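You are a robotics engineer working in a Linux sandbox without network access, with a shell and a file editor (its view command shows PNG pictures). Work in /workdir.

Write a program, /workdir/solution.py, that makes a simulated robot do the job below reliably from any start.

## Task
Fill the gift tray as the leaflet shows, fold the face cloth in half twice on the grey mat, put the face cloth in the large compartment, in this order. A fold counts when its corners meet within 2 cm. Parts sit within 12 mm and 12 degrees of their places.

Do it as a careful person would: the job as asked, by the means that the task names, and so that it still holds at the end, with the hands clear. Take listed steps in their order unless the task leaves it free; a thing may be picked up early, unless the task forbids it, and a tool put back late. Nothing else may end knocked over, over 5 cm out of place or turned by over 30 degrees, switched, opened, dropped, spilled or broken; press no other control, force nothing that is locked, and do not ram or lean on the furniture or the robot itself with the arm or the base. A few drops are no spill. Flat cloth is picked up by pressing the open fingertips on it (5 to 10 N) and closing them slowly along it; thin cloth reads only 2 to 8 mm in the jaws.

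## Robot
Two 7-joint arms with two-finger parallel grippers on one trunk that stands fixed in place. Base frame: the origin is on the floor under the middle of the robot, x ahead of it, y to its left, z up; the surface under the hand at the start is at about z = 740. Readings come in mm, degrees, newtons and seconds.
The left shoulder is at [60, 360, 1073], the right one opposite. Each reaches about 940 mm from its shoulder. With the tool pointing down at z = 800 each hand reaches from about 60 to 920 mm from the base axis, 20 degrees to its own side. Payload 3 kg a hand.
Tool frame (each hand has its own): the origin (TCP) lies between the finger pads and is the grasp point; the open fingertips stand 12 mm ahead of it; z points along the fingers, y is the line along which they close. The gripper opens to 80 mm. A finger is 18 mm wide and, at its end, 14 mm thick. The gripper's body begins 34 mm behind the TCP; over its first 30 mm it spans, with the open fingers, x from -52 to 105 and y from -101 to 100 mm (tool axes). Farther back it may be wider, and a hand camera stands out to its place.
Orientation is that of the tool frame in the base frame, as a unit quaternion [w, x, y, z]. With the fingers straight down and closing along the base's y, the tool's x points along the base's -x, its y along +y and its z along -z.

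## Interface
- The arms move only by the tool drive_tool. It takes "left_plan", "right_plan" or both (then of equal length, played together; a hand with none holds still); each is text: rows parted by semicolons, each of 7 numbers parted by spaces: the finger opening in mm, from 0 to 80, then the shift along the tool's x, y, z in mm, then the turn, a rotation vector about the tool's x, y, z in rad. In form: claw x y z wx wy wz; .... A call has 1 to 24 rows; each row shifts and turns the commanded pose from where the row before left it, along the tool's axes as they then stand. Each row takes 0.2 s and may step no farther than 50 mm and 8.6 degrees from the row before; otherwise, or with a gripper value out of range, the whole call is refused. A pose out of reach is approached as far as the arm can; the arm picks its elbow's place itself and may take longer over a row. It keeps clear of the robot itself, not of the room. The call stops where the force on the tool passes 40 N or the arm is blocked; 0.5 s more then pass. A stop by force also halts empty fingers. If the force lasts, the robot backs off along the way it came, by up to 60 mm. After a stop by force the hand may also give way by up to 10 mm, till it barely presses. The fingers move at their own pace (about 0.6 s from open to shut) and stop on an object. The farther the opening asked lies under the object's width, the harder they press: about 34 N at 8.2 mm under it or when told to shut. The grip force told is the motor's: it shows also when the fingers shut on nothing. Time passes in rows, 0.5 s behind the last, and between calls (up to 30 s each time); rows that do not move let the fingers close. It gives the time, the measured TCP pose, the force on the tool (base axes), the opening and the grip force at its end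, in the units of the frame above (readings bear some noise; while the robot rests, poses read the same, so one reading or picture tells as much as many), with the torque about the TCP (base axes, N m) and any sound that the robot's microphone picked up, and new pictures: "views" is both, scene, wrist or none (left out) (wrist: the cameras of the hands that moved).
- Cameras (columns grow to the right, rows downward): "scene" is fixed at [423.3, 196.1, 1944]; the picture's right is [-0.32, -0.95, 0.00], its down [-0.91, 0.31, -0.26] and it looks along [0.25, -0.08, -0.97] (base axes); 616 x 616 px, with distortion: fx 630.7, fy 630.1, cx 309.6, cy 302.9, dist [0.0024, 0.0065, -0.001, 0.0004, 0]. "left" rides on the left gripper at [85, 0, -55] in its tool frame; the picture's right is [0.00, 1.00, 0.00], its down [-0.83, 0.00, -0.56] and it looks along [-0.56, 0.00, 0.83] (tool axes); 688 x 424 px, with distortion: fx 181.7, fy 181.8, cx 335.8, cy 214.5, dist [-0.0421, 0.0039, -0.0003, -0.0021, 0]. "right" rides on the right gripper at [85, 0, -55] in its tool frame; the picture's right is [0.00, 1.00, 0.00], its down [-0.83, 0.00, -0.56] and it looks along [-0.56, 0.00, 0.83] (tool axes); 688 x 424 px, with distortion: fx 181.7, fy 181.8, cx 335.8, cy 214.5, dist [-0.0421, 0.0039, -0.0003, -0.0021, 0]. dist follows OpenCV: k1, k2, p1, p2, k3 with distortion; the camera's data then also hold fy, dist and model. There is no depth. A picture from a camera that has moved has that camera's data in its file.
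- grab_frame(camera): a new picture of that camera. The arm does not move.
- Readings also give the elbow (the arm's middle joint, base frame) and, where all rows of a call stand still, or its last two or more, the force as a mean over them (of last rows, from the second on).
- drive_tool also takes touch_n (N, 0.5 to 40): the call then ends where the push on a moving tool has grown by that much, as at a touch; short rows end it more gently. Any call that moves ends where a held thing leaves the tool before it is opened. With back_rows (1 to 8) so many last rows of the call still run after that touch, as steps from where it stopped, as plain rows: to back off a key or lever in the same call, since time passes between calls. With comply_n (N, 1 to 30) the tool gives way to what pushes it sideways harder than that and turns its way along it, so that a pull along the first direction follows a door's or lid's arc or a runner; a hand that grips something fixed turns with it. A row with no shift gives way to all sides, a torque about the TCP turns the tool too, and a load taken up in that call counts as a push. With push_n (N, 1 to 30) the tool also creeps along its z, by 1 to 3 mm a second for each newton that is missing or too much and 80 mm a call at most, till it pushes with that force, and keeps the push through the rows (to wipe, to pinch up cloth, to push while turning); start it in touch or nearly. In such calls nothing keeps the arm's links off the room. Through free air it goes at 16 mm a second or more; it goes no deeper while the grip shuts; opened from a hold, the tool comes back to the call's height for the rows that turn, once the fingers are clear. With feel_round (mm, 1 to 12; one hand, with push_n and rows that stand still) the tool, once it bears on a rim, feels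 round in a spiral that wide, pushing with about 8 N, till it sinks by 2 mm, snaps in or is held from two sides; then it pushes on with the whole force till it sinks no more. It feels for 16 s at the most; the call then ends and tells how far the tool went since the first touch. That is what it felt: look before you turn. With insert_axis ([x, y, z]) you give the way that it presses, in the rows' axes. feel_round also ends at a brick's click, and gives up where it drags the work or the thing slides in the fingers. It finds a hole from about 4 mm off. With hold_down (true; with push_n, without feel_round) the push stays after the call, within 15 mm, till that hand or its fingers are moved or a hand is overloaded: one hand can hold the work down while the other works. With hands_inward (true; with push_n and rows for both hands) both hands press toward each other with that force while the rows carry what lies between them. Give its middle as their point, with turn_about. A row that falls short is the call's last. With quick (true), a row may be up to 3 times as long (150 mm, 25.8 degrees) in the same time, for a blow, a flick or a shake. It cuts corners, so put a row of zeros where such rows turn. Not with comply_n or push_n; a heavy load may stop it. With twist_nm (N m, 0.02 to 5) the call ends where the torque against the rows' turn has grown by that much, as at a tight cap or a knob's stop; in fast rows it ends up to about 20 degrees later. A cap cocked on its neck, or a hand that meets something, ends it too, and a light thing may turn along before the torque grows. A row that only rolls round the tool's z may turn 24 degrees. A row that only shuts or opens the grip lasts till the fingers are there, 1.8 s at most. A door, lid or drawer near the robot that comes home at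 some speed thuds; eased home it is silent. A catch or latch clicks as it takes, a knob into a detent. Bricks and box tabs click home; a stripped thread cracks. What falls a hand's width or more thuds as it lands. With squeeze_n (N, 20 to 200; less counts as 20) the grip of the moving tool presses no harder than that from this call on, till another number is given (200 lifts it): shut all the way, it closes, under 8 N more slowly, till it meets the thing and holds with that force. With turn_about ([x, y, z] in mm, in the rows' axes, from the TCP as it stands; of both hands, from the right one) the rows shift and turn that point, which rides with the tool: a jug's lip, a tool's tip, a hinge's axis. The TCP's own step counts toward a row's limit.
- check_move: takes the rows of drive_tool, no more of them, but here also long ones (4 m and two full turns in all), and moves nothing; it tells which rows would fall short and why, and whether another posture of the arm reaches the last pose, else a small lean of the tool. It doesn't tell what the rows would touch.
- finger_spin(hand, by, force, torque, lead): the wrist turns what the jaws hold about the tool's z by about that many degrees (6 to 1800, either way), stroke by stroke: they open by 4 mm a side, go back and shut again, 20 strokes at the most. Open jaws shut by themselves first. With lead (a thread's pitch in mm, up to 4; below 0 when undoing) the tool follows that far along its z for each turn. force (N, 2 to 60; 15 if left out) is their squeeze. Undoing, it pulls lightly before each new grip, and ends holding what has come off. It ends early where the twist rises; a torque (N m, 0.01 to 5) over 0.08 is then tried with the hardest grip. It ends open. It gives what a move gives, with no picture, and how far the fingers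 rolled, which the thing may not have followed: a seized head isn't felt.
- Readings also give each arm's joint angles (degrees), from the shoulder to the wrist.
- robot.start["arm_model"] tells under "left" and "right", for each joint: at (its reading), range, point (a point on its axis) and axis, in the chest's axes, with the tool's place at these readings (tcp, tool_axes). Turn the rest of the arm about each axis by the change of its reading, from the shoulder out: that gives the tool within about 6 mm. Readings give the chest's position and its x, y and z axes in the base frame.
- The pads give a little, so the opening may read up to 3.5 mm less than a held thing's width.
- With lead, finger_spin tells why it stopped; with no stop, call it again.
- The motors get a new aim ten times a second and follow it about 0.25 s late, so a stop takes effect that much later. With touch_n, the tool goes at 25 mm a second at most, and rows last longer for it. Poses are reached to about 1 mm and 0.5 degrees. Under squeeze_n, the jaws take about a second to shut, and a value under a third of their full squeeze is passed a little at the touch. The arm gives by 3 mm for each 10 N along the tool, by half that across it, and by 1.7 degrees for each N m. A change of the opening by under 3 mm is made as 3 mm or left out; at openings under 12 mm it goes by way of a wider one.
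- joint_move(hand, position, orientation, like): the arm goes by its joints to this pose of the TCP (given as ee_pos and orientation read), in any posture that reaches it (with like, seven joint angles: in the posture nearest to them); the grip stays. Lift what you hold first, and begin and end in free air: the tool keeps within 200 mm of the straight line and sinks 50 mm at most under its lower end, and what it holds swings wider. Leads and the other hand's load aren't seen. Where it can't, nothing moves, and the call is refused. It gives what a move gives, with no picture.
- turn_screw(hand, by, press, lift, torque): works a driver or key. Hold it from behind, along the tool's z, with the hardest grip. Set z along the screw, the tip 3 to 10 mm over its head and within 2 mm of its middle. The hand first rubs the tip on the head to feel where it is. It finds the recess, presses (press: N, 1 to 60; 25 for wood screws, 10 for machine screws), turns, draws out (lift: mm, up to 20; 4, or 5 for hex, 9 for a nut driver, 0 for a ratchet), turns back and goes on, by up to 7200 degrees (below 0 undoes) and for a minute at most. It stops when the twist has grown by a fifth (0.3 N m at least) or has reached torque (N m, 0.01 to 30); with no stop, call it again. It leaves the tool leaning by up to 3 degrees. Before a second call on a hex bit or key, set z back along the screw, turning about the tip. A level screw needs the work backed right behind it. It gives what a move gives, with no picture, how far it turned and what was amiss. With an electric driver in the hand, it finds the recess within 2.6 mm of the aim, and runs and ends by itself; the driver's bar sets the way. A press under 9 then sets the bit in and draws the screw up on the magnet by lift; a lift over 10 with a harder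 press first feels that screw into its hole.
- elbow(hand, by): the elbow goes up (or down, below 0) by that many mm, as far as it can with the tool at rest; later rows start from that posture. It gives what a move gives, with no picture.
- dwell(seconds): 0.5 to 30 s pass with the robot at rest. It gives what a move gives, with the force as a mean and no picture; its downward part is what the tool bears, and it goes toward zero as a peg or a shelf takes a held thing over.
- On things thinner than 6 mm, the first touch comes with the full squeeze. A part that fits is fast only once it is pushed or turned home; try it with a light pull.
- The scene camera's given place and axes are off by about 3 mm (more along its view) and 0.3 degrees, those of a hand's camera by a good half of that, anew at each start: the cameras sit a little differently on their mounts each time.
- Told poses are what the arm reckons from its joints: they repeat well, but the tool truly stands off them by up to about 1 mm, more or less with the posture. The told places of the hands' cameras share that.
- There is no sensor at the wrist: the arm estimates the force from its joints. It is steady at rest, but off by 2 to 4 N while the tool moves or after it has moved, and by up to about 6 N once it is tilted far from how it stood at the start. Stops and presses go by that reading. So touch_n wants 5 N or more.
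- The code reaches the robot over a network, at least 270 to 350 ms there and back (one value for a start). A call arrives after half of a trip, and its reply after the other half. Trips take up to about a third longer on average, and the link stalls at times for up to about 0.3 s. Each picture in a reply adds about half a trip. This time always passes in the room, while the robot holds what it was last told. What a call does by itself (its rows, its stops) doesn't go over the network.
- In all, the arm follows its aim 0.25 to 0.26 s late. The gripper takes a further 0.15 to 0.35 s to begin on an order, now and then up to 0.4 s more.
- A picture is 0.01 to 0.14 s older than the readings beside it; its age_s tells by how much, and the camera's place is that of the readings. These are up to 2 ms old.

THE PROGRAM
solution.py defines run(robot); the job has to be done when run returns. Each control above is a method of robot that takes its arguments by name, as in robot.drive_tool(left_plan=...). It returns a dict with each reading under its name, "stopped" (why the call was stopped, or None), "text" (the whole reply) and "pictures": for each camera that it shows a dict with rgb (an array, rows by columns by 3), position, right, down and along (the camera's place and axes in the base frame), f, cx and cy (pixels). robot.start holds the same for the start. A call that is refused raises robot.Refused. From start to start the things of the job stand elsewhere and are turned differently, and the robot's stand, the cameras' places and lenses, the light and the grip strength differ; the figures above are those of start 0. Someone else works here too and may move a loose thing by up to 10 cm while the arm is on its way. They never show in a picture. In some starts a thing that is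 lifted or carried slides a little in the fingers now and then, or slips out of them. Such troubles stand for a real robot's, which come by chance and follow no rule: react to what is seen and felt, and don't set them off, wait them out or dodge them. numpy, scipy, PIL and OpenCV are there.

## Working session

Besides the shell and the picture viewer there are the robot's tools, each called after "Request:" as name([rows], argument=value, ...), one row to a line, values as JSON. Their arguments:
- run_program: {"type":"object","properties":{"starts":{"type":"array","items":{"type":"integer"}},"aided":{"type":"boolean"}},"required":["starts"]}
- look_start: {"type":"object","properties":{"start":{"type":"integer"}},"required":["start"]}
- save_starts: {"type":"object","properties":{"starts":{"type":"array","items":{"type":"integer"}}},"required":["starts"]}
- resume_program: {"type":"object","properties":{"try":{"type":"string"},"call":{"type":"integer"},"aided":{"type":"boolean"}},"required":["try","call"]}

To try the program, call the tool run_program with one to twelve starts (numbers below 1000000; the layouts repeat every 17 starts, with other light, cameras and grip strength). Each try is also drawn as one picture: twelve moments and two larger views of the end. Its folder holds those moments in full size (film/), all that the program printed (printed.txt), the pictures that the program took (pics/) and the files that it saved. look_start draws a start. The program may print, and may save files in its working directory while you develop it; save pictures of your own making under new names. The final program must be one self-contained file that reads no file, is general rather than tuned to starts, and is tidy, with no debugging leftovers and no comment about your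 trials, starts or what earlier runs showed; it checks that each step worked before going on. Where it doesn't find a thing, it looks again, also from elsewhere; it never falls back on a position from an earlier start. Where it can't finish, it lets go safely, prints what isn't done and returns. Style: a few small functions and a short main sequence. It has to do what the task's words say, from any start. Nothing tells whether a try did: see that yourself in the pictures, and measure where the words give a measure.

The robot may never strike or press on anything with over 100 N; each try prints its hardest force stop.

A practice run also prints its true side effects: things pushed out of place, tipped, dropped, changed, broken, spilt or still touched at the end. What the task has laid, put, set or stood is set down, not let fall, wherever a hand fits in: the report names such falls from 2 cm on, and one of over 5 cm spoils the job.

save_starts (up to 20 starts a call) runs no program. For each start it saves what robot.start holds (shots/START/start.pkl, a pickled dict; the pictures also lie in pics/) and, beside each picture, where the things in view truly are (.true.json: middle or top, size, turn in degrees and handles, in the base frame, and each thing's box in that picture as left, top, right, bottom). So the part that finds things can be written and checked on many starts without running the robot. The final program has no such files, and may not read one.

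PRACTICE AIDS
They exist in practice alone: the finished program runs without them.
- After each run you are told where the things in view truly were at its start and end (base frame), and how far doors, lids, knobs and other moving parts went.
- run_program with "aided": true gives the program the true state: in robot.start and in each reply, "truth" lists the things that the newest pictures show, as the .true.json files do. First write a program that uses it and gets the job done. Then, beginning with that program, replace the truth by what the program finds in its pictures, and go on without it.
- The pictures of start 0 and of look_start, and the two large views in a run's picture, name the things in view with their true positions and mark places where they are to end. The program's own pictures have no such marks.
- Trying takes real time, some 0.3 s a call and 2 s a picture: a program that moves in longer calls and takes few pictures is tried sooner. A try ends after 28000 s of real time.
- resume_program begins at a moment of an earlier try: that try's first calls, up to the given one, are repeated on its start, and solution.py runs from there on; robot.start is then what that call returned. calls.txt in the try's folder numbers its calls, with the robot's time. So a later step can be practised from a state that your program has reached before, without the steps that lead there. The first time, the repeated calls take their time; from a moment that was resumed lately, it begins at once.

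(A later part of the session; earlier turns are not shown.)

Request:
run_program(starts=[0,4,6,9,15,16], aided=true)

```text
start 0: the program ran to its end; ended at 207 s after 92 calls; force stops 0; side effects: none; picture: runs/021_start0/film.png
truly, at the start (base frame, mm): soap dish middle [870.0, 426.0, 752.0], turned -58.0 degrees; gift soap middle [736.0, 364.0, 752.0], turned -3.0 degrees; lip balm stick middle [582.0, 407.0, 770.0], turned -60.0 degrees; face cloth middle [677.0, 124.0, 764.0], its own corners [[686.0, 186.0, 746.0], [627.0, 113.0, 745.0], [721.0, -12.0, 745.0], [746.0, 189.0, 745.0]], 32% lying open; grey mat top [705.0, 90.0, 742.0], turned -90.0 degrees; large compartment top [628.0, -225.0, 746.0], turned -90.0 degrees; gift tray middle [675.0, -225.0, 754.0], turned -90.0 degrees; thumb nut middle [545.0, 695.0, 748.0], turned -90.0 degrees; brown mailer left inner wall middle [630.0, -454.0, 741.0], turned to -0.0 degrees (shut 90.0, open 0.0); side wall middle [627.0, 532.0, 768.0], turned -90.0 degrees; brown mailer left wall top middle [630.0, -485.0, 741.0], turned to -0.0 degrees (shut 90.0, open 0.0)
truly, at the end (base frame, mm): soap dish middle [870.0, 426.0, 752.0], turned -58.0 degrees; gift soap middle [736.0, 364.0, 752.0], turned -3.0 degrees; lip balm stick middle [582.0, 407.0, 770.0], turned -60.0 degrees; face cloth middle [621.0, -221.0, 760.0], its own corners [[570.0, -303.0, 754.0], [563.0, -293.0, 768.0], [573.0, -277.0, 749.0], [571.0, -293.0, 749.0]], 27% lying open; grey mat top [705.0, 90.0, 742.0], turned -90.0 degrees; large compartment top [628.0, -225.0, 746.0], turned -90.0 degrees; gift tray middle [675.0, -225.0, 754.0], turned -90.0 degrees; brown mailer left inner wall middle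 [630.0, -454.0, 741.0], turned to -0.0 degrees (shut 90.0, open 0.0); side wall middle [627.0, 532.0, 768.0], turned -90.0 degrees; brown mailer left wall top middle [630.0, -485.0, 741.0], turned to -0.0 degrees (shut 90.0, open 0.0); side wall middle [672.0, 532.0, 768.0], turned -90.0 degrees; brown mailer left outer wall middle [630.0, -517.0, 741.0], turned to -0.0 degrees (shut 90.0, open 0.0); long divider middle [717.0, 532.0, 768.0], turned -90.0 degrees; brown mailer left front ear middle [550.0, -528.0, 741.0], turned to -0.0 degrees (shut 90.0, open 0.0); brown mailer left back ear middle [709.0, -528.0, 741.0], turned to 0.0 degrees (shut 90.0, open 0.0); board holder middle [695.0, 532.0, 749.0], turned -90.0 degrees
truly, parts that move: brown mailer left inner wall turns from 90 (shut) to 0 (open) degrees: -0 at the start, -0 to -0 on the way, -0 at the end; brown mailer left wall top turns from 90 (shut) to 0 (open) degrees: -0 at the start, -0 to -0 on the way, -0 at the end; brown mailer left front ear turns from 90 (shut) to 0 (open) degrees: -0 at the start, -0 to -0 on the way, -0 at the end; brown mailer left outer wall turns from 90 (shut) to 0 (open) degrees: -0 at the start, -0 to -0 on the way, -0 at the end; brown mailer left back ear turns from 90 (shut) to 0 (open) degrees: 0 at the start, 0 to 0 on the way, 0 at the end; brown mailer front wall turns from 90 (shut) to 0 (open) degrees: 0 at the start, 0 to 0 on the way, 0 at the end; brown mailer left lid wing turns from 90 (shut) to 0 (open) degrees: 0 at the start, 0 to 0 on the way, 0 at the end
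FOLD1 [3, 6, 261, 263, 267, 269] 763.0
FOLD2 [5, 6, 7, 8, 12, 12] 784.0
STOWED [8, 10, 12, 16, 18, 26] 781.0
REAL 560

start 4: the program ran to its end; ended at 217 s after 93 calls; force stops 0; side effects: none; picture: runs/021_start4/film.png
truly, at the start (base frame, mm): soap dish middle [788.0, 217.0, 752.0], turned -8.0 degrees; gift soap middle [633.0, 234.0, 752.0], turned 96.0 degrees; lip balm stick middle [593.0, 310.0, 770.0], turned 96.0 degrees; face cloth middle [763.0, 12.0, 763.0], its own corners [[795.0, 73.0, 748.0], [708.0, 30.0, 745.0], [721.0, -113.0, 745.0], [853.0, 44.0, 747.0]], 32% lying open; grey mat top [705.0, -10.0, 742.0], turned -90.0 degrees; large compartment top [628.0, -325.0, 746.0], turned -90.0 degrees; side wall middle [627.0, 432.0, 768.0], turned -90.0 degrees; side wall middle [672.0, 432.0, 768.0], turned -90.0 degrees; gift tray middle [675.0, -325.0, 754.0], turned -90.0 degrees; long divider middle [717.0, 432.0, 768.0], turned -90.0 degrees; board holder middle [695.0, 432.0, 749.0], turned -90.0 degrees; long divider middle [762.0, 432.0, 768.0], turned -90.0 degrees; thumb nut middle [545.0, 595.0, 748.0], turned -90.0 degrees
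truly, at the end (base frame, mm): soap dish middle [788.0, 217.0, 752.0], turned -8.0 degrees; gift soap middle [633.0, 234.0, 752.0], turned 96.0 degrees; lip balm stick middle [593.0, 310.0, 770.0], turned 96.0 degrees; face cloth middle [626.0, -314.0, 760.0], its own corners [[564.0, -377.0, 769.0], [572.0, -395.0, 750.0], [570.0, -374.0, 754.0], [570.0, -375.0, 749.0]], 27% lying open; grey mat top [705.0, -10.0, 742.0], turned -90.0 degrees; large compartment top [628.0, -325.0, 746.0], turned -90.0 degrees; gift tray middle [675.0, -325.0, 754.0], turned -90.0 degrees; side wall middle [627.0, 432.0, 768.0], turned -90.0 degrees; side wall middle [672.0, 432.0, 768.0], turned -90.0 degrees; brown mailer left inner wall middle [630.0, -554.0, 741.0], turned to -0.0 degrees (shut 90.0, open 0.0); long divider middle [717.0, 432.0, 768.0], turned -90.0 degrees; brown mailer left wall top middle [630.0, -585.0, 741.0], turned to -0.0 degrees (shut 90.0, open 0.0); board holder middle [695.0, 432.0, 749.0], turned -90.0 degrees; brown mailer left outer wall middle [630.0, -617.0, 741.0], turned to -0.0 degrees (shut 90.0, open 0.0); long divider middle [762.0, 432.0, 768.0], turned -90.0 degrees; brown mailer left back ear middle [709.0, -628.0, 741.0], turned to 0.0 degrees (shut 90.0, open 0.0)
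truly, parts that move: brown mailer left inner wall turns from 90 (shut) to 0 (open) degrees: -0 at the start, -0 to -0 on the way, -0 at the end; brown mailer left wall top turns from 90 (shut) to 0 (open) degrees: -0 at the start, -0 to -0 on the way, -0 at the end; brown mailer left outer wall turns from 90 (shut) to 0 (open) degrees: -0 at the start, -0 to -0 on the way, -0 at the end; brown mailer left front ear turns from 90 (shut) to 0 (open) degrees: -0 at the start, -0 to -0 on the way, -0 at the end; brown mailer left back ear turns from 90 (shut) to 0 (open) degrees: 0 at the start, 0 to 0 on the way, 0 at the end; brown mailer left lid wing turns from 90 (shut) to 0 (open) degrees: 0 at the start, 0 to 0 on the way, 0 at the end
FOLD1 [1, 7, 260, 260, 267, 267] 767.0
FOLD2 [2, 7, 9, 13, 20, 22] 791.0
STOWED [1, 6, 6, 19, 20, 21] 785.0
REAL 575

start 6: the program ran to its end; ended at 163 s after 75 calls; force stops 0; side effects: face cloth is still touched; picture: runs/021_start6/film.png
truly, at the start (base frame, mm): soap dish middle [698.0, 213.0, 752.0], turned 88.0 degrees; gift soap middle [600.0, 202.0, 752.0], turned 57.0 degrees; lip balm stick middle [809.0, 247.0, 770.0], turned 98.0 degrees; face cloth middle [727.0, -23.0, 764.0], its own corners [[764.0, 47.0, 747.0], [679.0, -2.0, 745.0], [674.0, -145.0, 745.0], [820.0, 0.0, 747.0]], 32% lying open; grey mat top [655.0, -60.0, 742.0], turned -90.0 degrees; large compartment top [578.0, -375.0, 746.0], turned -90.0 degrees; side wall middle [577.0, 382.0, 768.0], turned -90.0 degrees; side wall middle [622.0, 382.0, 768.0], turned -90.0 degrees; long divider middle [667.0, 382.0, 768.0], turned -90.0 degrees; board holder middle [645.0, 382.0, 749.0], turned -90.0 degrees; long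 divider middle [712.0, 382.0, 768.0], turned -90.0 degrees; gift tray middle [625.0, -375.0, 754.0], turned -90.0 degrees
truly, at the end (base frame, mm): soap dish middle [698.0, 213.0, 752.0], turned 88.0 degrees; gift soap middle [600.0, 202.0, 752.0], turned 57.0 degrees; lip balm stick middle [809.0, 247.0, 770.0], turned 98.0 degrees; face cloth middle [545.0, -117.0, 756.0], its own corners [[484.0, -180.0, 777.0], [482.0, -169.0, 770.0], [487.0, -184.0, 745.0], [487.0, -178.0, 753.0]], 26% lying open; grey mat top [655.0, -60.0, 742.0], turned -90.0 degrees; large compartment top [578.0, -375.0, 746.0], turned -90.0 degrees; gift tray middle [625.0, -375.0, 754.0], turned -90.0 degrees; brown mailer left inner wall middle [580.0, -604.0, 741.0], turned to -0.0 degrees (shut 90.0, open 0.0); gift tray leaflet middle [942.0, -179.0, 873.0], turned -93.0 degrees; brown mailer left wall top middle [580.0, -635.0, 741.0], turned to -0.0 degrees (shut 90.0, open 0.0); brown mailer left outer wall middle [580.0, -667.0, 741.0], turned to -0.0 degrees (shut 90.0, open 0.0); brown mailer left front ear middle [500.0, -678.0, 741.0], turned to -0.0 degrees (shut 90.0, open 0.0)
truly, parts that move: brown mailer left inner wall turns from 90 (shut) to 0 (open) degrees: -0 at the start, -0 to -0 on the way, -0 at the end; brown mailer left wall top turns from 90 (shut) to 0 (open) degrees: -0 at the start, -0 to -0 on the way, -0 at the end; brown mailer left outer wall turns from 90 (shut) to 0 (open) degrees: -0 at the start, -0 to -0 on the way, -0 at the end; brown mailer left front ear turns from 90 (shut) to 0 (open) degrees: -0 at the start, -0 to -0 on the way, -0 at the end
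FOLD1 [3, 4, 265, 266, 269, 270] 761.0
CRASH ^^^^^^^^^^^^^^^^^^^^^^^^^^^^^^^^^^^^^^^^^^^^^^^^^^
REAL 470

start 9: the program ran to its end; ended at 246 s after 106 calls; force stops 0; side effects: none; picture: runs/021_start9/film.png
truly, at the start (base frame, mm): soap dish middle [642.0, 260.0, 752.0], turned -4.0 degrees; gift soap middle [519.0, 240.0, 752.0], turned -32.0 degrees; lip balm stick middle [733.0, 293.0, 770.0], turned -12.0 degrees; face cloth middle [731.0, -50.0, 764.0], its own corners [[748.0, 23.0, 747.0], [680.0, -42.0, 745.0], [737.0, -186.0, 745.0], [813.0, 3.0, 746.0]], 33% lying open; grey mat top [655.0, -10.0, 742.0], turned -90.0 degrees; large compartment top [578.0, -325.0, 746.0], turned -90.0 degrees; thumb nut middle [495.0, 595.0, 748.0], turned -90.0 degrees; short divider middle [555.0, 880.0, 768.0], turned 0.0 degrees; short divider middle [555.0, 920.0, 768.0], turned 0.0 degrees; slab mould base middle [645.0, 700.0, 784.0], turned -90.0 degrees; board holder middle [555.0, 940.0, 749.0], turned 0.0 degrees; gift tray middle [625.0, -325.0, 754.0], turned -90.0 degrees; side wall middle [577.0, 432.0, 768.0], turned -90.0 degrees; clamp bar middle [780.0, 700.0, 746.0], turned -90.0 degrees; side wall middle [622.0, 432.0, 768.0], turned -90.0 degrees; long divider middle [667.0, 432.0, 768.0], turned -90.0 degrees
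truly, at the end (base frame, mm): soap dish middle [642.0, 260.0, 752.0], turned -4.0 degrees; gift soap middle [519.0, 240.0, 752.0], turned -32.0 degrees; lip balm stick middle [733.0, 293.0, 770.0], turned -12.0 degrees; face cloth middle [570.0, -325.0, 760.0], its own corners [[517.0, -406.0, 759.0], [510.0, -393.0, 754.0], [511.0, -385.0, 749.0], [508.0, -379.0, 774.0]], 27% lying open; grey mat top [655.0, -10.0, 742.0], turned -90.0 degrees; large compartment top [578.0, -325.0, 746.0], turned -90.0 degrees; gift tray middle [625.0, -325.0, 754.0], turned -90.0 degrees; side wall middle [577.0, 432.0, 768.0], turned -90.0 degrees; side wall middle [622.0, 432.0, 768.0], turned -90.0 degrees; long divider middle [667.0, 432.0, 768.0], turned -90.0 degrees; brown mailer left inner wall middle [580.0, -554.0, 741.0], turned to -0.0 degrees (shut 90.0, open 0.0); board holder middle [645.0, 432.0, 749.0], turned -90.0 degrees; long divider middle [712.0, 432.0, 768.0], turned -90.0 degrees; brown mailer left wall top middle [580.0, -585.0, 741.0], turned to -0.0 degrees (shut 90.0, open 0.0); brown mailer left outer wall middle [580.0, -617.0, 741.0], turned to -0.0 degrees (shut 90.0, open 0.0); thumb nut middle [495.0, 595.0, 748.0], turned -90.0 degrees
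truly, parts that move: brown mailer left inner wall turns from 90 (shut) to 0 (open) degrees: -0 at the start, -0 to -0 on the way, -0 at the end; brown mailer left wall top turns from 90 (shut) to 0 (open) degrees: -0 at the start, -0 to -0 on the way, -0 at the end; brown mailer left outer wall turns from 90 (shut) to 0 (open) degrees: -0 at the start, -0 to -0 on the way, -0 at the end; brown mailer left front ear turns from 90 (shut) to 0 (open) degrees: -0 at the start, -0 to -0 on the way, -0 at the end; brown mailer left back ear turns from 90 (shut) to 0 (open) degrees: 0 at the start, 0 to 0 on the way, 0 at the end
FOLD1 [2, 4, 264, 265, 268, 269] 757.0
FOLD2 [2, 7, 9, 17, 24, 26] 791.0
STOWED [6, 8, 14, 14, 21, 28] 787.0
REAL 659

start 15: the program ran to its end; ended at 215 s after 93 calls; force stops 0; side effects: none; picture: runs/021_start15/film.png
truly, at the start (base frame, mm): soap dish middle [679.0, 305.0, 752.0], turned -142.0 degrees; gift soap middle [551.0, 291.0, 752.0], turned -106.0 degrees; lip balm stick middle [935.0, 211.0, 770.0], turned 36.0 degrees; face cloth middle [687.0, 95.0, 764.0], its own corners [[714.0, 154.0, 746.0], [633.0, 110.0, 745.0], [655.0, -39.0, 745.0], [758.0, 121.0, 745.0]], 31% lying open; grey mat top [655.0, 40.0, 742.0], turned -90.0 degrees; large compartment top [578.0, -275.0, 746.0], turned -90.0 degrees; thumb nut middle [495.0, 645.0, 748.0], turned -90.0 degrees; gift tray middle [625.0, -275.0, 754.0], turned -90.0 degrees; short divider middle [555.0, 930.0, 768.0], turned 0.0 degrees; slab mould base middle [645.0, 750.0, 784.0], turned -90.0 degrees; short divider middle [555.0, 970.0, 768.0], turned 0.0 degrees; board holder middle [555.0, 990.0, 749.0], turned 0.0 degrees; side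 wall middle [577.0, 482.0, 768.0], turned -90.0 degrees; side wall middle [622.0, 482.0, 768.0], turned -90.0 degrees; long divider middle [667.0, 482.0, 768.0], turned -90.0 degrees; board holder middle [645.0, 482.0, 749.0], turned -90.0 degrees
truly, at the end (base frame, mm): soap dish middle [679.0, 305.0, 752.0], turned -142.0 degrees; gift soap middle [551.0, 291.0, 752.0], turned -106.0 degrees; lip balm stick middle [935.0, 211.0, 770.0], turned 36.0 degrees; face cloth middle [571.0, -267.0, 760.0], its own corners [[515.0, -346.0, 753.0], [504.0, -329.0, 771.0], [508.0, -321.0, 749.0], [514.0, -324.0, 753.0]], 27% lying open; grey mat top [655.0, 40.0, 742.0], turned -90.0 degrees; large compartment top [578.0, -275.0, 746.0], turned -90.0 degrees; gift tray middle [625.0, -275.0, 754.0], turned -90.0 degrees; side wall middle [577.0, 482.0, 768.0], turned -90.0 degrees; side wall middle [622.0, 482.0, 768.0], turned -90.0 degrees; brown mailer left inner wall middle [580.0, -504.0, 741.0], turned to -0.0 degrees (shut 90.0, open 0.0); long divider middle [667.0, 482.0, 768.0], turned -90.0 degrees; board holder middle [645.0, 482.0, 749.0], turned -90.0 degrees; brown mailer left wall top middle [580.0, -535.0, 741.0], turned to -0.0 degrees (shut 90.0, open 0.0); long divider middle [712.0, 482.0, 768.0], turned -90.0 degrees; brown mailer left outer wall middle [580.0, -567.0, 741.0], turned to -0.0 degrees (shut 90.0, open 0.0); brown mailer left front ear middle [500.0, -578.0, 741.0], turned to -0.0 degrees (shut 90.0, open 0.0)
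truly, parts that move: brown mailer left inner wall turns from 90 (shut) to 0 (open) degrees: -0 at the start, -0 to -0 on the way, -0 at the end; brown mailer left wall top turns from 90 (shut) to 0 (open) degrees: -0 at the start, -0 to -0 on the way, -0 at the end; brown mailer left outer wall turns from 90 (shut) to 0 (open) degrees: -0 at the start, -0 to -0 on the way, -0 at the end; brown mailer left front ear turns from 90 (shut) to 0 (open) degrees: -0 at the start, -0 to -0 on the way, -0 at the end; brown mailer left back ear turns from 90 (shut) to 0 (open) degrees: 0 at the start, 0 to 0 on the way, 0 at the end; brown mailer left lid wing turns from 90 (shut) to 0 (open) degrees: 0 at the start, 0 to 0 on the way, 0 at the end
FOLD1 [7, 7, 261, 262, 268, 269] 760.0
FOLD2 [2, 7, 9, 18, 18, 20] 785.0
STOWED [6, 8, 11, 20, 22, 25] 789.0
REAL 566

start 16: the program ran to its end; ended at 176 s after 79 calls; force stops 0; side effects: none; picture: runs/021_start16/film.png
truly, at the start (base frame, mm): soap dish middle [588.0, 214.0, 753.0], turned 143.0 degrees; gift soap middle [763.0, 243.0, 752.0], turned -22.0 degrees; lip balm stick middle [498.0, 297.0, 770.0], turned -23.0 degrees; face cloth middle [698.0, -2.0, 763.0], its own corners [[718.0, 62.0, 747.0], [642.0, 5.0, 745.0], [700.0, -137.0, 745.0], [776.0, 52.0, 746.0]], 32% lying open; grey mat top [655.0, -10.0, 742.0], turned -90.0 degrees; large compartment top [578.0, -325.0, 746.0], turned -90.0 degrees; side wall middle [622.0, 432.0, 768.0], turned -90.0 degrees; side wall middle [577.0, 432.0, 768.0], turned -90.0 degrees; long divider middle [667.0, 432.0, 768.0], turned -90.0 degrees; long divider middle [712.0, 432.0, 768.0], turned -90.0 degrees; board holder middle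 [645.0, 432.0, 749.0], turned -90.0 degrees; gift tray middle [625.0, -325.0, 754.0], turned -90.0 degrees; thumb nut middle [495.0, 595.0, 748.0], turned -90.0 degrees
truly, at the end (base frame, mm): soap dish middle [588.0, 214.0, 753.0], turned 143.0 degrees; gift soap middle [763.0, 243.0, 752.0], turned -22.0 degrees; lip balm stick middle [498.0, 297.0, 770.0], turned -23.0 degrees; face cloth middle [570.0, -321.0, 760.0], its own corners [[517.0, -383.0, 772.0], [512.0, -399.0, 759.0], [512.0, -384.0, 756.0], [514.0, -383.0, 749.0]], 26% lying open; grey mat top [655.0, -10.0, 742.0], turned -90.0 degrees; large compartment top [578.0, -325.0, 746.0], turned -90.0 degrees; gift tray middle [625.0, -325.0, 754.0], turned -90.0 degrees; side wall middle [622.0, 432.0, 768.0], turned -90.0 degrees; long divider middle [667.0, 432.0, 768.0], turned -90.0 degrees; brown mailer left inner wall middle [580.0, -554.0, 741.0], turned to -0.0 degrees (shut 90.0, open 0.0); board holder middle [645.0, 432.0, 749.0], turned -90.0 degrees; long divider middle [712.0, 432.0, 768.0], turned -90.0 degrees; brown mailer left wall top middle [580.0, -585.0, 741.0], turned to -0.0 degrees (shut 90.0, open 0.0); brown mailer left outer wall middle [580.0, -617.0, 741.0], turned to -0.0 degrees (shut 90.0, open 0.0); brown mailer left front ear middle [500.0, -628.0, 741.0], turned to -0.0 degrees (shut 90.0, open 0.0); brown mailer left back ear middle [659.0, -628.0, 741.0], turned to 0.0 degrees (shut 90.0, open 0.0)
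truly, parts that move: brown mailer left inner wall turns from 90 (shut) to 0 (open) degrees: -0 at the start, -0 to -0 on the way, -0 at the end; brown mailer left wall top turns from 90 (shut) to 0 (open) degrees: -0 at the start, -0 to -0 on the way, -0 at the end; brown mailer left outer wall turns from 90 (shut) to 0 (open) degrees: -0 at the start, -0 to -0 on the way, -0 at the end; brown mailer left front ear turns from 90 (shut) to 0 (open) degrees: -0 at the start, -0 to -0 on the way, -0 at the end; brown mailer left back ear turns from 90 (shut) to 0 (open) degrees: 0 at the start, 0 to 0 on the way, 0 at the end; brown mailer left lid wing turns from 90 (shut) to 0 (open) degrees: 0 at the start, 0 to 0 on the way, 0 at the end
FOLD1 [3, 16, 261, 263, 267, 269] 762.0
FOLD2 [4, 5, 6, 13, 17, 17] 787.0
STOWED [2, 3, 5, 15, 16, 16] 795.0
REAL 473
```

```bash
cd /workdir && cat src/a_core.py && cat src/d_cloth.py
```

```text
"""Fill the gift tray, fold the face cloth twice on the mat and lay it in the tray.

Lengths are in mm and angles in degrees, all in the robot's base frame.
"""
from collections import namedtuple
from itertools import product

import cv2
import numpy as np
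from scipy.optimize import least_squares
from scipy.spatial import cKDTree
from scipy.spatial.transform import Rotation as Rot

SIDE = {"left": 1, "right": -1}
TABLE, MAT_TOP, TRAVEL = 740.0, 742.0, 850.0
UP = np.array([0.0, 0.0, 1.0])
CLEAR_ROWS = 250  # the fingers show below this row of a wrist picture

# Hue from, hue to, saturation from, to, and brightness from, to, against the white table.
COLOURS = {
    "blue": (185, 228, 0.28, 1.0, 0.06, 9.0),
    "pink": (-25, 17, 0.13, 0.50, 0.30, 9.0),
    "yellow": (36, 60, 0.48, 1.0, 0.15, 9.0),
    "green": (66, 168, 0.07, 1.0, 0.08, 9.0),
    "grey": (175, 265, 0.05, 0.30, 0.12, 0.75),
    "brown": (-20, 45, 0.14, 1.0, 0.0, 0.72),
}

Pose = namedtuple("Pose", "pos rot")


class Failed(Exception):
    """A step that could not be done."""


# ---------------------------------------------------------------- geometry

def vec(*parts):
    return np.hstack(parts).astype(float)


def norm(v):
    return np.linalg.norm(v, axis=-1)


def unit(v):
    return v / max(norm(v), 1e-9)


def turn(axis, degrees):
    return Rot.from_euler(axis, degrees, degrees=True)


def heading(v):
    return np.degrees(np.arctan2(v[1], v[0]))


def towards(yaw):
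    return vec(np.cos(np.radians(yaw)), np.sin(np.radians(yaw)))


def wrap(angle, period=360):
    return (angle + period / 2) % period - period / 2


def down(yaw=0.0, lean=(0, 0)):
    """Fingers down, turned by yaw, their tips then swung along the vector lean."""
    return Rot.from_rotvec([lean[1], -lean[0], 0], degrees=True) * turn("z", yaw) * turn("y", 180)


def shoulder(hand):
    return vec(60, 360 * SIDE[hand], 1073)


def spare_reach(hand, pos, rot):
    """How much farther the arm could stretch from this pose of its tool."""
    x, y, z = rot.inv().apply(shoulder(hand) - pos).T
    return 719 - np.hypot(z + 210, np.hypot(x, y) - 88)


# ---------------------------------------------------------------- robot

class View:
    """A wrist picture, undistorted and white-balanced."""

    def __init__(self, pic, white):
        lens = np.array([[pic["f"], 0, pic["cx"]], [0, pic.get("fy", pic["f"]), pic["cy"]], [0, 0, 1]])
        rgb = cv2.undistort(pic["rgb"], lens, vec(pic.get("dist", np.zeros(5))))[:CLEAR_ROWS]
        self.rgb = cv2.GaussianBlur(np.float32(rgb / white), (0, 0), 0.9)
        self.hsv = cv2.cvtColor(self.rgb, cv2.COLOR_RGB2HSV)
        self.eye = vec(pic["position"])
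        self.matrix = lens @ np.array([pic["right"], pic["down"], pic["along"]])

    def pixels(self, points):
        q = (points - self.eye) @ self.matrix.T
        return q[..., :2] / np.maximum(q[..., 2:], 1)

    def ground(self, pixels, z):
        rays = np.c_[pixels, np.ones(len(pixels))] @ np.linalg.inv(self.matrix).T
        return self.eye + rays * (z - self.eye[2]) / np.minimum(rays[:, 2:], -1e-3)

    def inside(self, pixels):
        return np.all((pixels > 1) & (pixels < vec(self.hsv.shape[1::-1]) - 2), axis=-1)

    def mask(self, colour):
        h0, h1, s0, s1, v0, v1 = COLOURS[colour]
        h, s, v = cv2.split(self.hsv)
        hit = ((h - h0) % 360 < h1 - h0) & (s > s0) & (s <= s1) & (v > v0) & (v < v1)
        return cv2.medianBlur(np.uint8(hit), 3)

    def sample(self, image, points):
        """The image's values where these points show, NaN where they are out of sight."""
        pixels = self.pixels(points)
        seen = self.inside(pixels)
        u, v = np.moveaxis(np.where(seen[..., None], pixels, 0).round().astype(int), -1, 0)
        return np.where(seen, image[v, u], np.nan)


class Bot:
    """The robot, moved by way points in the base frame."""

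    def __init__(self, robot):
        self.robot, self.state = robot, robot.start
        self.grip = {hand: 80.0 for hand in SIDE}
        self.white = {}

    def pos(self, hand):
        return vec(self.state[hand + "_ee_pos"])

    def rot(self, hand):
        return Rot.from_quat(np.roll(self.state[hand + "_orientation"], -1))

    def width(self, hand):
        return self.state[hand + "_grip_width"]

    def force(self, hand):
        return vec(self.state[hand + "_contact_force"])

    def look(self, hand):
        pic = self.robot.grab_frame(camera=hand)["pictures"][hand]
        if hand not in self.white:
            band = cv2.blur(pic["rgb"], (5, 5))[100:CLEAR_ROWS].reshape(-1, 3)
            self.white[hand] = np.mean(band[band.min(1) >= np.percentile(band.min(1), 70)], axis=0)
        return View(pic, self.white[hand])

    def go(self, paths, step=45.0, still=0, **options):
        """Run hand -> [(pos, rot, opening), ...]; None keeps a value. Returns why it stopped."""
        now = {hand: (self.pos(hand), self.rot(hand), self.grip[hand]) for hand in paths}
        rows = {hand: [] for hand in paths}
        for points in zip(*paths.values()):
            goal = {hand: [old if new is None else new for old, new in zip(now[hand], (*point, None, None, None))]
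                    for hand, point in zip(paths, points)}
            count = max(max(norm(goal[h][0] - now[h][0]) / step,
                            norm(angles(h, goal[h][1]) - angles(h, now[h][1])) / 7) for h in paths)
            for hand in paths:
                rows[hand] += rows_between(hand, now[hand], goal[hand], max(1, int(np.ceil(count))))
            now = goal
        for hand in paths:
            self.grip[hand] = now[hand][2]
            rows[hand] += [f"{self.grip[hand]:.1f} 0 0 0 0 0 0"] * still
        for first in range(0, len(rows[hand]), 24):
            plans = {hand + "_plan": ";".join(rows[hand][first:first + 24]) for hand in paths}
            self.state = self.robot.drive_tool(**plans, **options)
            if self.state["stopped"]:
                break
        return self.state["stopped"]

    def move(self, hand, pos=None, rot=None, opening=None, **options):
        return self.go({hand: [(pos, rot, opening)]}, **options)

    def reach(self, paths, **options):
        """Like go, but fails unless every hand gets to the end of its path."""
        stopped = self.go(paths, **options)
        if stopped or any(norm(self.pos(hand) - path[-1][0]) > 20 for hand, path in paths.items()):
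            raise Failed(stopped or "a place was out of reach")

    def travel(self, goals):
        """Take each hand to its (pos, rot, opening), going up first and over what is on the table."""
        def over(pos):
            return vec(pos[:2], max(pos[2], TRAVEL))
        self.reach({hand: [(over(self.pos(hand)),), (over(pos), *rest), (pos,)]
                    for hand, (pos, *rest) in goals.items()})

    def park(self, *hands):
        goals = {hand: (vec(520, 330 * SIDE[hand], 1020), down(), 80) for hand in hands}
        if any(norm(self.pos(hand) - goal[0]) > 60 for hand, goal in goals.items()):
            self.travel(goals)


def angles(hand, rot):
    """The yaw and lean of down() for this orientation, the yaw within the wrist's range."""
    tips = rot.apply(UP)
    lean = unit(tips[:2]) * np.degrees(np.arccos(np.clip(-tips[2], -1, 1)))
    yaw = heading((down() * down(0, lean).inv() * rot).apply([-1, 0, 0]))
    return vec(wrap(yaw + 45 * SIDE[hand]) - 45 * SIDE[hand], lean)


def rows_between(hand, start, end, count):
    a, b = angles(hand, start[1]), angles(hand, end[1])
    rots = [down(x[0], x[1:]) for x in np.linspace(a, b, count + 1)]
    openings = np.linspace(start[2], end[2], count + 1)[1:]
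    shift = (end[0] - start[0]) / count
    return [" ".join(f"{x:.5f}" for x in vec(opening, r0.inv().apply(shift), (r0.inv() * r1).as_rotvec()))
            for opening, r0, r1 in zip(openings, rots, rots[1:])]


# ---------------------------------------------------------------- seeing the cloth

CLOTH = 268.0
Corner = namedtuple("Corner", "flaw pos inward")
Bite = namedtuple("Bite", "edge inward yaw")


def turned(v, degrees):
    return v @ turn("z", degrees).as_matrix()[:2, :2].T


def cloth_views(bot, middle):
    """Four views from around a point of the mat."""
    views = []
    for x in sorted((-90, 90), key=lambda x: abs(middle[0] + x - bot.pos("right")[0])):
        bot.travel({hand: (vec(middle + vec(x, 110 * side), 1010), down(-90 * side, (0, -10 * side)), 80)
                    for hand, side in SIDE.items()})
        views += [bot.look(hand) for hand in SIDE]
    return views


def cloth_outline(views, middle, z=MAT_TOP + 4):
    """The cloth's outline, anticlockwise in steps of 2 mm, and how far the views differ along it."""
    steps = np.arange(-280, 281)
    votes = np.array([view.sample(view.mask("green"), raised(middle + grid(steps, steps), z)) for view in views])
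    in_any = np.any(votes > 0, axis=0)
    in_all = cv2.medianBlur(np.uint8(in_any & ~np.any(votes == 0, axis=0)), 5)
    contour = max(contours(in_all), key=cv2.contourArea, default=[])
    if len(contour) < 200:
        raise Failed("the face cloth was not found")
    cells = contour[:, 0, ::-1]
    length = np.cumsum(norm(cells - np.roll(cells, 4, axis=0))) / 4
    cells = cells[np.searchsorted(length, np.arange(0, length[-1], 2))]
    differ = cv2.blur(np.float32(in_any > in_all), (31, 31)) * 31
    return middle + steps[cells], differ[tuple(cells.T)]


def find_corners(outline, differ):
    """Tips of the outline, best first: a true corner is square, straight-edged and lies low."""
    ahead, behind = (np.array([np.roll(outline, k * way, axis=0) - outline for k in range(4, 20)]) for way in (-1, 1))
    legs = np.r_[turned(ahead, 45), turned(behind, -45)]
    inward = legs.sum(0) / norm(legs.sum(0))[:, None]
    flaws = np.mean(abs(np.sum(legs * turned(inward, 90), axis=-1)), axis=0)
    corners = []
    for i in np.argsort(flaws):
        if flaws[i] < 11 and all(norm(outline[i] - corner.pos) > 30 for corner in corners):
            corners.append(Corner(flaws[i] + differ[i] / 4, outline[i], inward[i]))
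    return sorted(corners, key=lambda corner: corner.flaw)


def share_open(outline):
    return cv2.contourArea(np.float32(outline)) / CLOTH ** 2


def oblong(outline):
    """Near right, far right, far left and near left corner of a cloth that lies about square to the robot."""
    corners = []
    for way in np.array([(-1, -1), (1, -1), (1, 1), (-1, 1)]):
        tip = outline[np.argmax(outline @ way)]
        around = (outline - tip)[norm(outline - tip) < 26] * way
        corners.append(tip + way * (np.percentile(around, 78, axis=0) - 1))
    return np.array(corners)


def misfit(outline, depth, width):
    """How far, at most, the outline strays from a rectangle of this size."""
    corners = oblong(outline)
    local = turned(outline - corners.mean(0), 90 - heading(corners[2:].sum(0) - corners[:2].sum(0)))
    return abs(np.max(abs(local) - vec(depth, width) / 2, axis=1)).max()


# ---------------------------------------------------------------- handling the cloth

def pinch(bot, bites, depth=36, lean=5, push=7):
    """Take each hand's bite: one finger beside the cloth's edge, the other pressed on it."""
    opening = depth + 7
    above = {hand: vec(edge + inward * (depth - opening / 2), MAT_TOP + 45) for hand, (edge, inward, _) in bites.items()}
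    bot.travel({hand: (above[hand], down(bite.yaw, bite.inward * lean), opening) for hand, bite in bites.items()})
    bot.go({hand: [(above[hand] - UP * 28,)] for hand in bites}, step=4, touch_n=8)
    bot.go({hand: [()] * 5 for hand in bites}, push_n=push)
    stopped = bot.go({hand: [(bot.pos(hand) + vec(bite.inward, 0) * max(0, share - 0.1) * opening / 2, None,
                              opening * (1 - share)) for share in np.linspace(0, 1, 13)]
                      for hand, bite in bites.items()}, push_n=push, still=2)
    if stopped:
        raise Failed(stopped)
    check_hold(bot, bites)


def check_hold(bot, hands):
    if any(bot.width(hand) < 1 for hand in hands):
        raise Failed("the face cloth is not in the fingers")


def release(bot, hands, opening):
    check_hold(bot, hands)
    bot.go({hand: [(None, None, opening), (), (bot.pos(hand) + UP * 45,)] for hand in hands})


def put_back(bot, middle):
    """After a mishap, lower onto the mat whatever is still held of the cloth."""
    held = [hand for hand in SIDE if bot.grip[hand] == 0 and 1 < bot.width(hand) < 20]
    if held and bot.pos(held[0])[2] > MAT_TOP + 30:
        bot.park(*set(SIDE) - set(held))
        shift = middle + vec(60, 0) - np.mean([bot.pos(hand)[:2] for hand in held], axis=0)
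        bot.go({hand: [(vec(bot.pos(hand)[:2] + shift, z),) for z in (max(bot.pos(hand)[2], TRAVEL), MAT_TOP + 45)]
                for hand in held}, step=25)
    bot.go({hand: [(None, None, 70), (), (vec(bot.pos(hand)[:2], max(bot.pos(hand)[2], TRAVEL)),)] for hand in SIDE})


def corner_bite(corner, yaw, inset):
    """The bite at a corner for a hand whose yaw looks along the edge that it takes."""
    inward = towards(yaw + 90) * np.sign(towards(yaw + 90) @ corner.inward)
    return Bite(corner.pos + inset * corner.inward - 15 * inward, inward, yaw)


def choose_bites(outline, corners, points, inset):
    """Two corners that seem to share an edge, else the best single one."""
    def feasible(hand, bite):
        grip = Pose(vec(bite.edge + 15 * bite.inward, MAT_TOP + 14), down(bite.yaw, 5 * bite.inward))
        return spare_reach(hand, *grip) > 0 and clearance(points, grip, 43) > 4

    scored = []
    for left, right in product(corners, repeat=2):
        line = right.pos - left.pos
        if 170 < norm(line) < CLOTH + 12 and abs(heading(line) + 90) < 58:
            across = (outline - left.pos) @ turned(unit(line), 90)
            beyond = min(across.max(), -across.min())
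            flaw = left.flaw + right.flaw + beyond / 8 + abs(CLOTH - norm(line)) / 20 + abs(line[0]) / 100
            scored.append((-flaw, {"left": corner_bite(left, heading(line), inset),
                                   "right": corner_bite(right, heading(-line), inset)}))
    for corner, hand, skew in product(corners, SIDE, (45, 135, 225, 315)):
        yaw = wrap(heading(corner.inward) + skew)
        scored.append((-40 - corner.flaw - abs(yaw + 45 * SIDE[hand]) / 90, {hand: corner_bite(corner, yaw, inset)}))
    for _, bites in sorted(scored, key=lambda pair: -pair[0]):
        if all(feasible(*bite) for bite in bites.items()):
            return bites
    raise Failed("the face cloth is out of reach")


def spread(bot, hands, middle):
    """Let the cloth hang. Two hands draw it over the table's edge onto the mat, one lays it across."""
    def path(half, *points):
        return {hand: [(vec(middle + vec(x, SIDE[hand] * half), z), down(-90 * SIDE[hand])) for x, z in points]
                for hand in hands}

    bot.reach({hand: [(bot.pos(hand) + UP * 70,)] for hand in hands}, step=20)
    half = norm(bot.pos("left") - bot.pos("right")) / 2
    if len(hands) == 2:
        bot.reach(path(half, (-60, 980), (-235, 1040)), step=35)
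        if half < 112:
            bot.go(path(150, (-235, 1040)), step=2, touch_n=6)
            half = norm(bot.pos("left") - bot.pos("right")) / 2 - 1
        bot.reach(path(half, (-235, 830), (-155, 790), (72, 775), (107, 764)), step=30)
    else:
        for half, z in ((0, 1000), (-70, 1130), (-50, 1000), (150, 790)):
            bot.reach(path(half, (-70, z)), step=35)
    release(bot, hands, 70)


def flatten(bot, middle, points):
    """Spread the cloth until it lies open and square about the middle, and return its corners."""
    before = 0
    for _ in range(7):
        outline, differ = cloth_outline(cloth_views(bot, middle), middle)
        corners, share = oblong(outline), share_open(outline)
        print("  flat?", share, misfit(outline, CLOTH, CLOTH), corners.tolist())
        if misfit(outline, CLOTH, CLOTH) < 12 and abs(abs(corners - middle) - CLOTH / 2).max() < 20:
            return corners
        doubled = 0.4 < share < min(0.7, before + 0.08)  # a bite at the rim would take both layers again
        bites = choose_bites(outline, find_corners(outline, differ), points, 46 if doubled else 21)
        before = 0 if doubled else share
        try:
            bot.park(*set(SIDE) - set(bites))
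            pinch(bot, bites, *((21, 0, 5) if doubled else ()))
            spread(bot, bites, middle)
        except Failed as reason:
            print(f"Looking again: {reason}")
            put_back(bot, middle)
    raise Failed("the face cloth could not be spread out")


def fold(bot, bites, ends, height):
    """Carry the pinched edge along an arch to the hands' end points and let go."""
    paths = {}
    for hand, bite in bites.items():
        start, lean = bot.pos(hand), angles(hand, bot.rot(hand))[1:]
        paths[hand] = [(start + (ends[hand] - start) * s + UP * height * (1 - abs(1 - 2 * s) ** 1.35) ** (1 / 1.35),
                        down(bite.yaw, lean * (1 - s) - 10 * s * bite.inward))
                       for s in np.sin(np.linspace(0.15, np.pi / 2, 16)) ** 2]
    bot.reach(paths)
    release(bot, bites, 60)


def first_fold(bot, corners):
    """Both hands lay the far corners on the near ones."""
    inward, left = unit(corners[0] + corners[3] - corners[1] - corners[2]), unit(corners[2] - corners[1])
    sides = {"right": corners[:2], "left": corners[:1:-1]}
    bites = {hand: Bite(far - 16 * SIDE[hand] * left, inward, heading(-SIDE[hand] * left))
             for hand, (near, far) in sides.items()}
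    pinch(bot, bites)
    fold(bot, bites, {hand: vec(near - 16 * SIDE[hand] * left - 28 * inward, MAT_TOP + 28)
                      for hand, (near, far) in sides.items()}, 95)


def second_fold(bot, corners):
    """The left hand lays both layers of the left edge on the right one."""
    inward = unit(corners[0] - corners[3])
    back = 50 * turned(inward, 90)
    bites = {"left": Bite(corners[3] + back, inward, heading(back))}
    bot.park("right")
    pinch(bot, bites, 38, 9)
    fold(bot, bites, {"left": vec(corners[0] + back - 33 * inward, MAT_TOP + 40)}, 85)


def stow(bot, corners, tray):
    """Draw the folded cloth by its open side over the tray's wall into the large compartment."""
    inward = unit(corners[3] - corners[0])
    back = turned(inward, -90)
    bot.park("left")
    pinch(bot, {"right": Bite(corners[0] + 52 * back - 3 * inward, inward, heading(back))}, 63, 11, 9)
    x = -47 + 52 - (corners.mean(0) - corners[0]) @ back
    way = [(placed(tray, vec(x, y, z)), tray.rot * down(0, (0, lean)))
           for y, z, lean in ((135, 52, 20), (60, 48, 20), (-5, 36, 20), (-25, 26, 15))]
    bot.reach({"right": [(bot.pos("right") + vec(-10 * inward, 30), down(heading(back), 15 * inward))] + way}, step=22)
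    release(bot, ["right"], 70)
```

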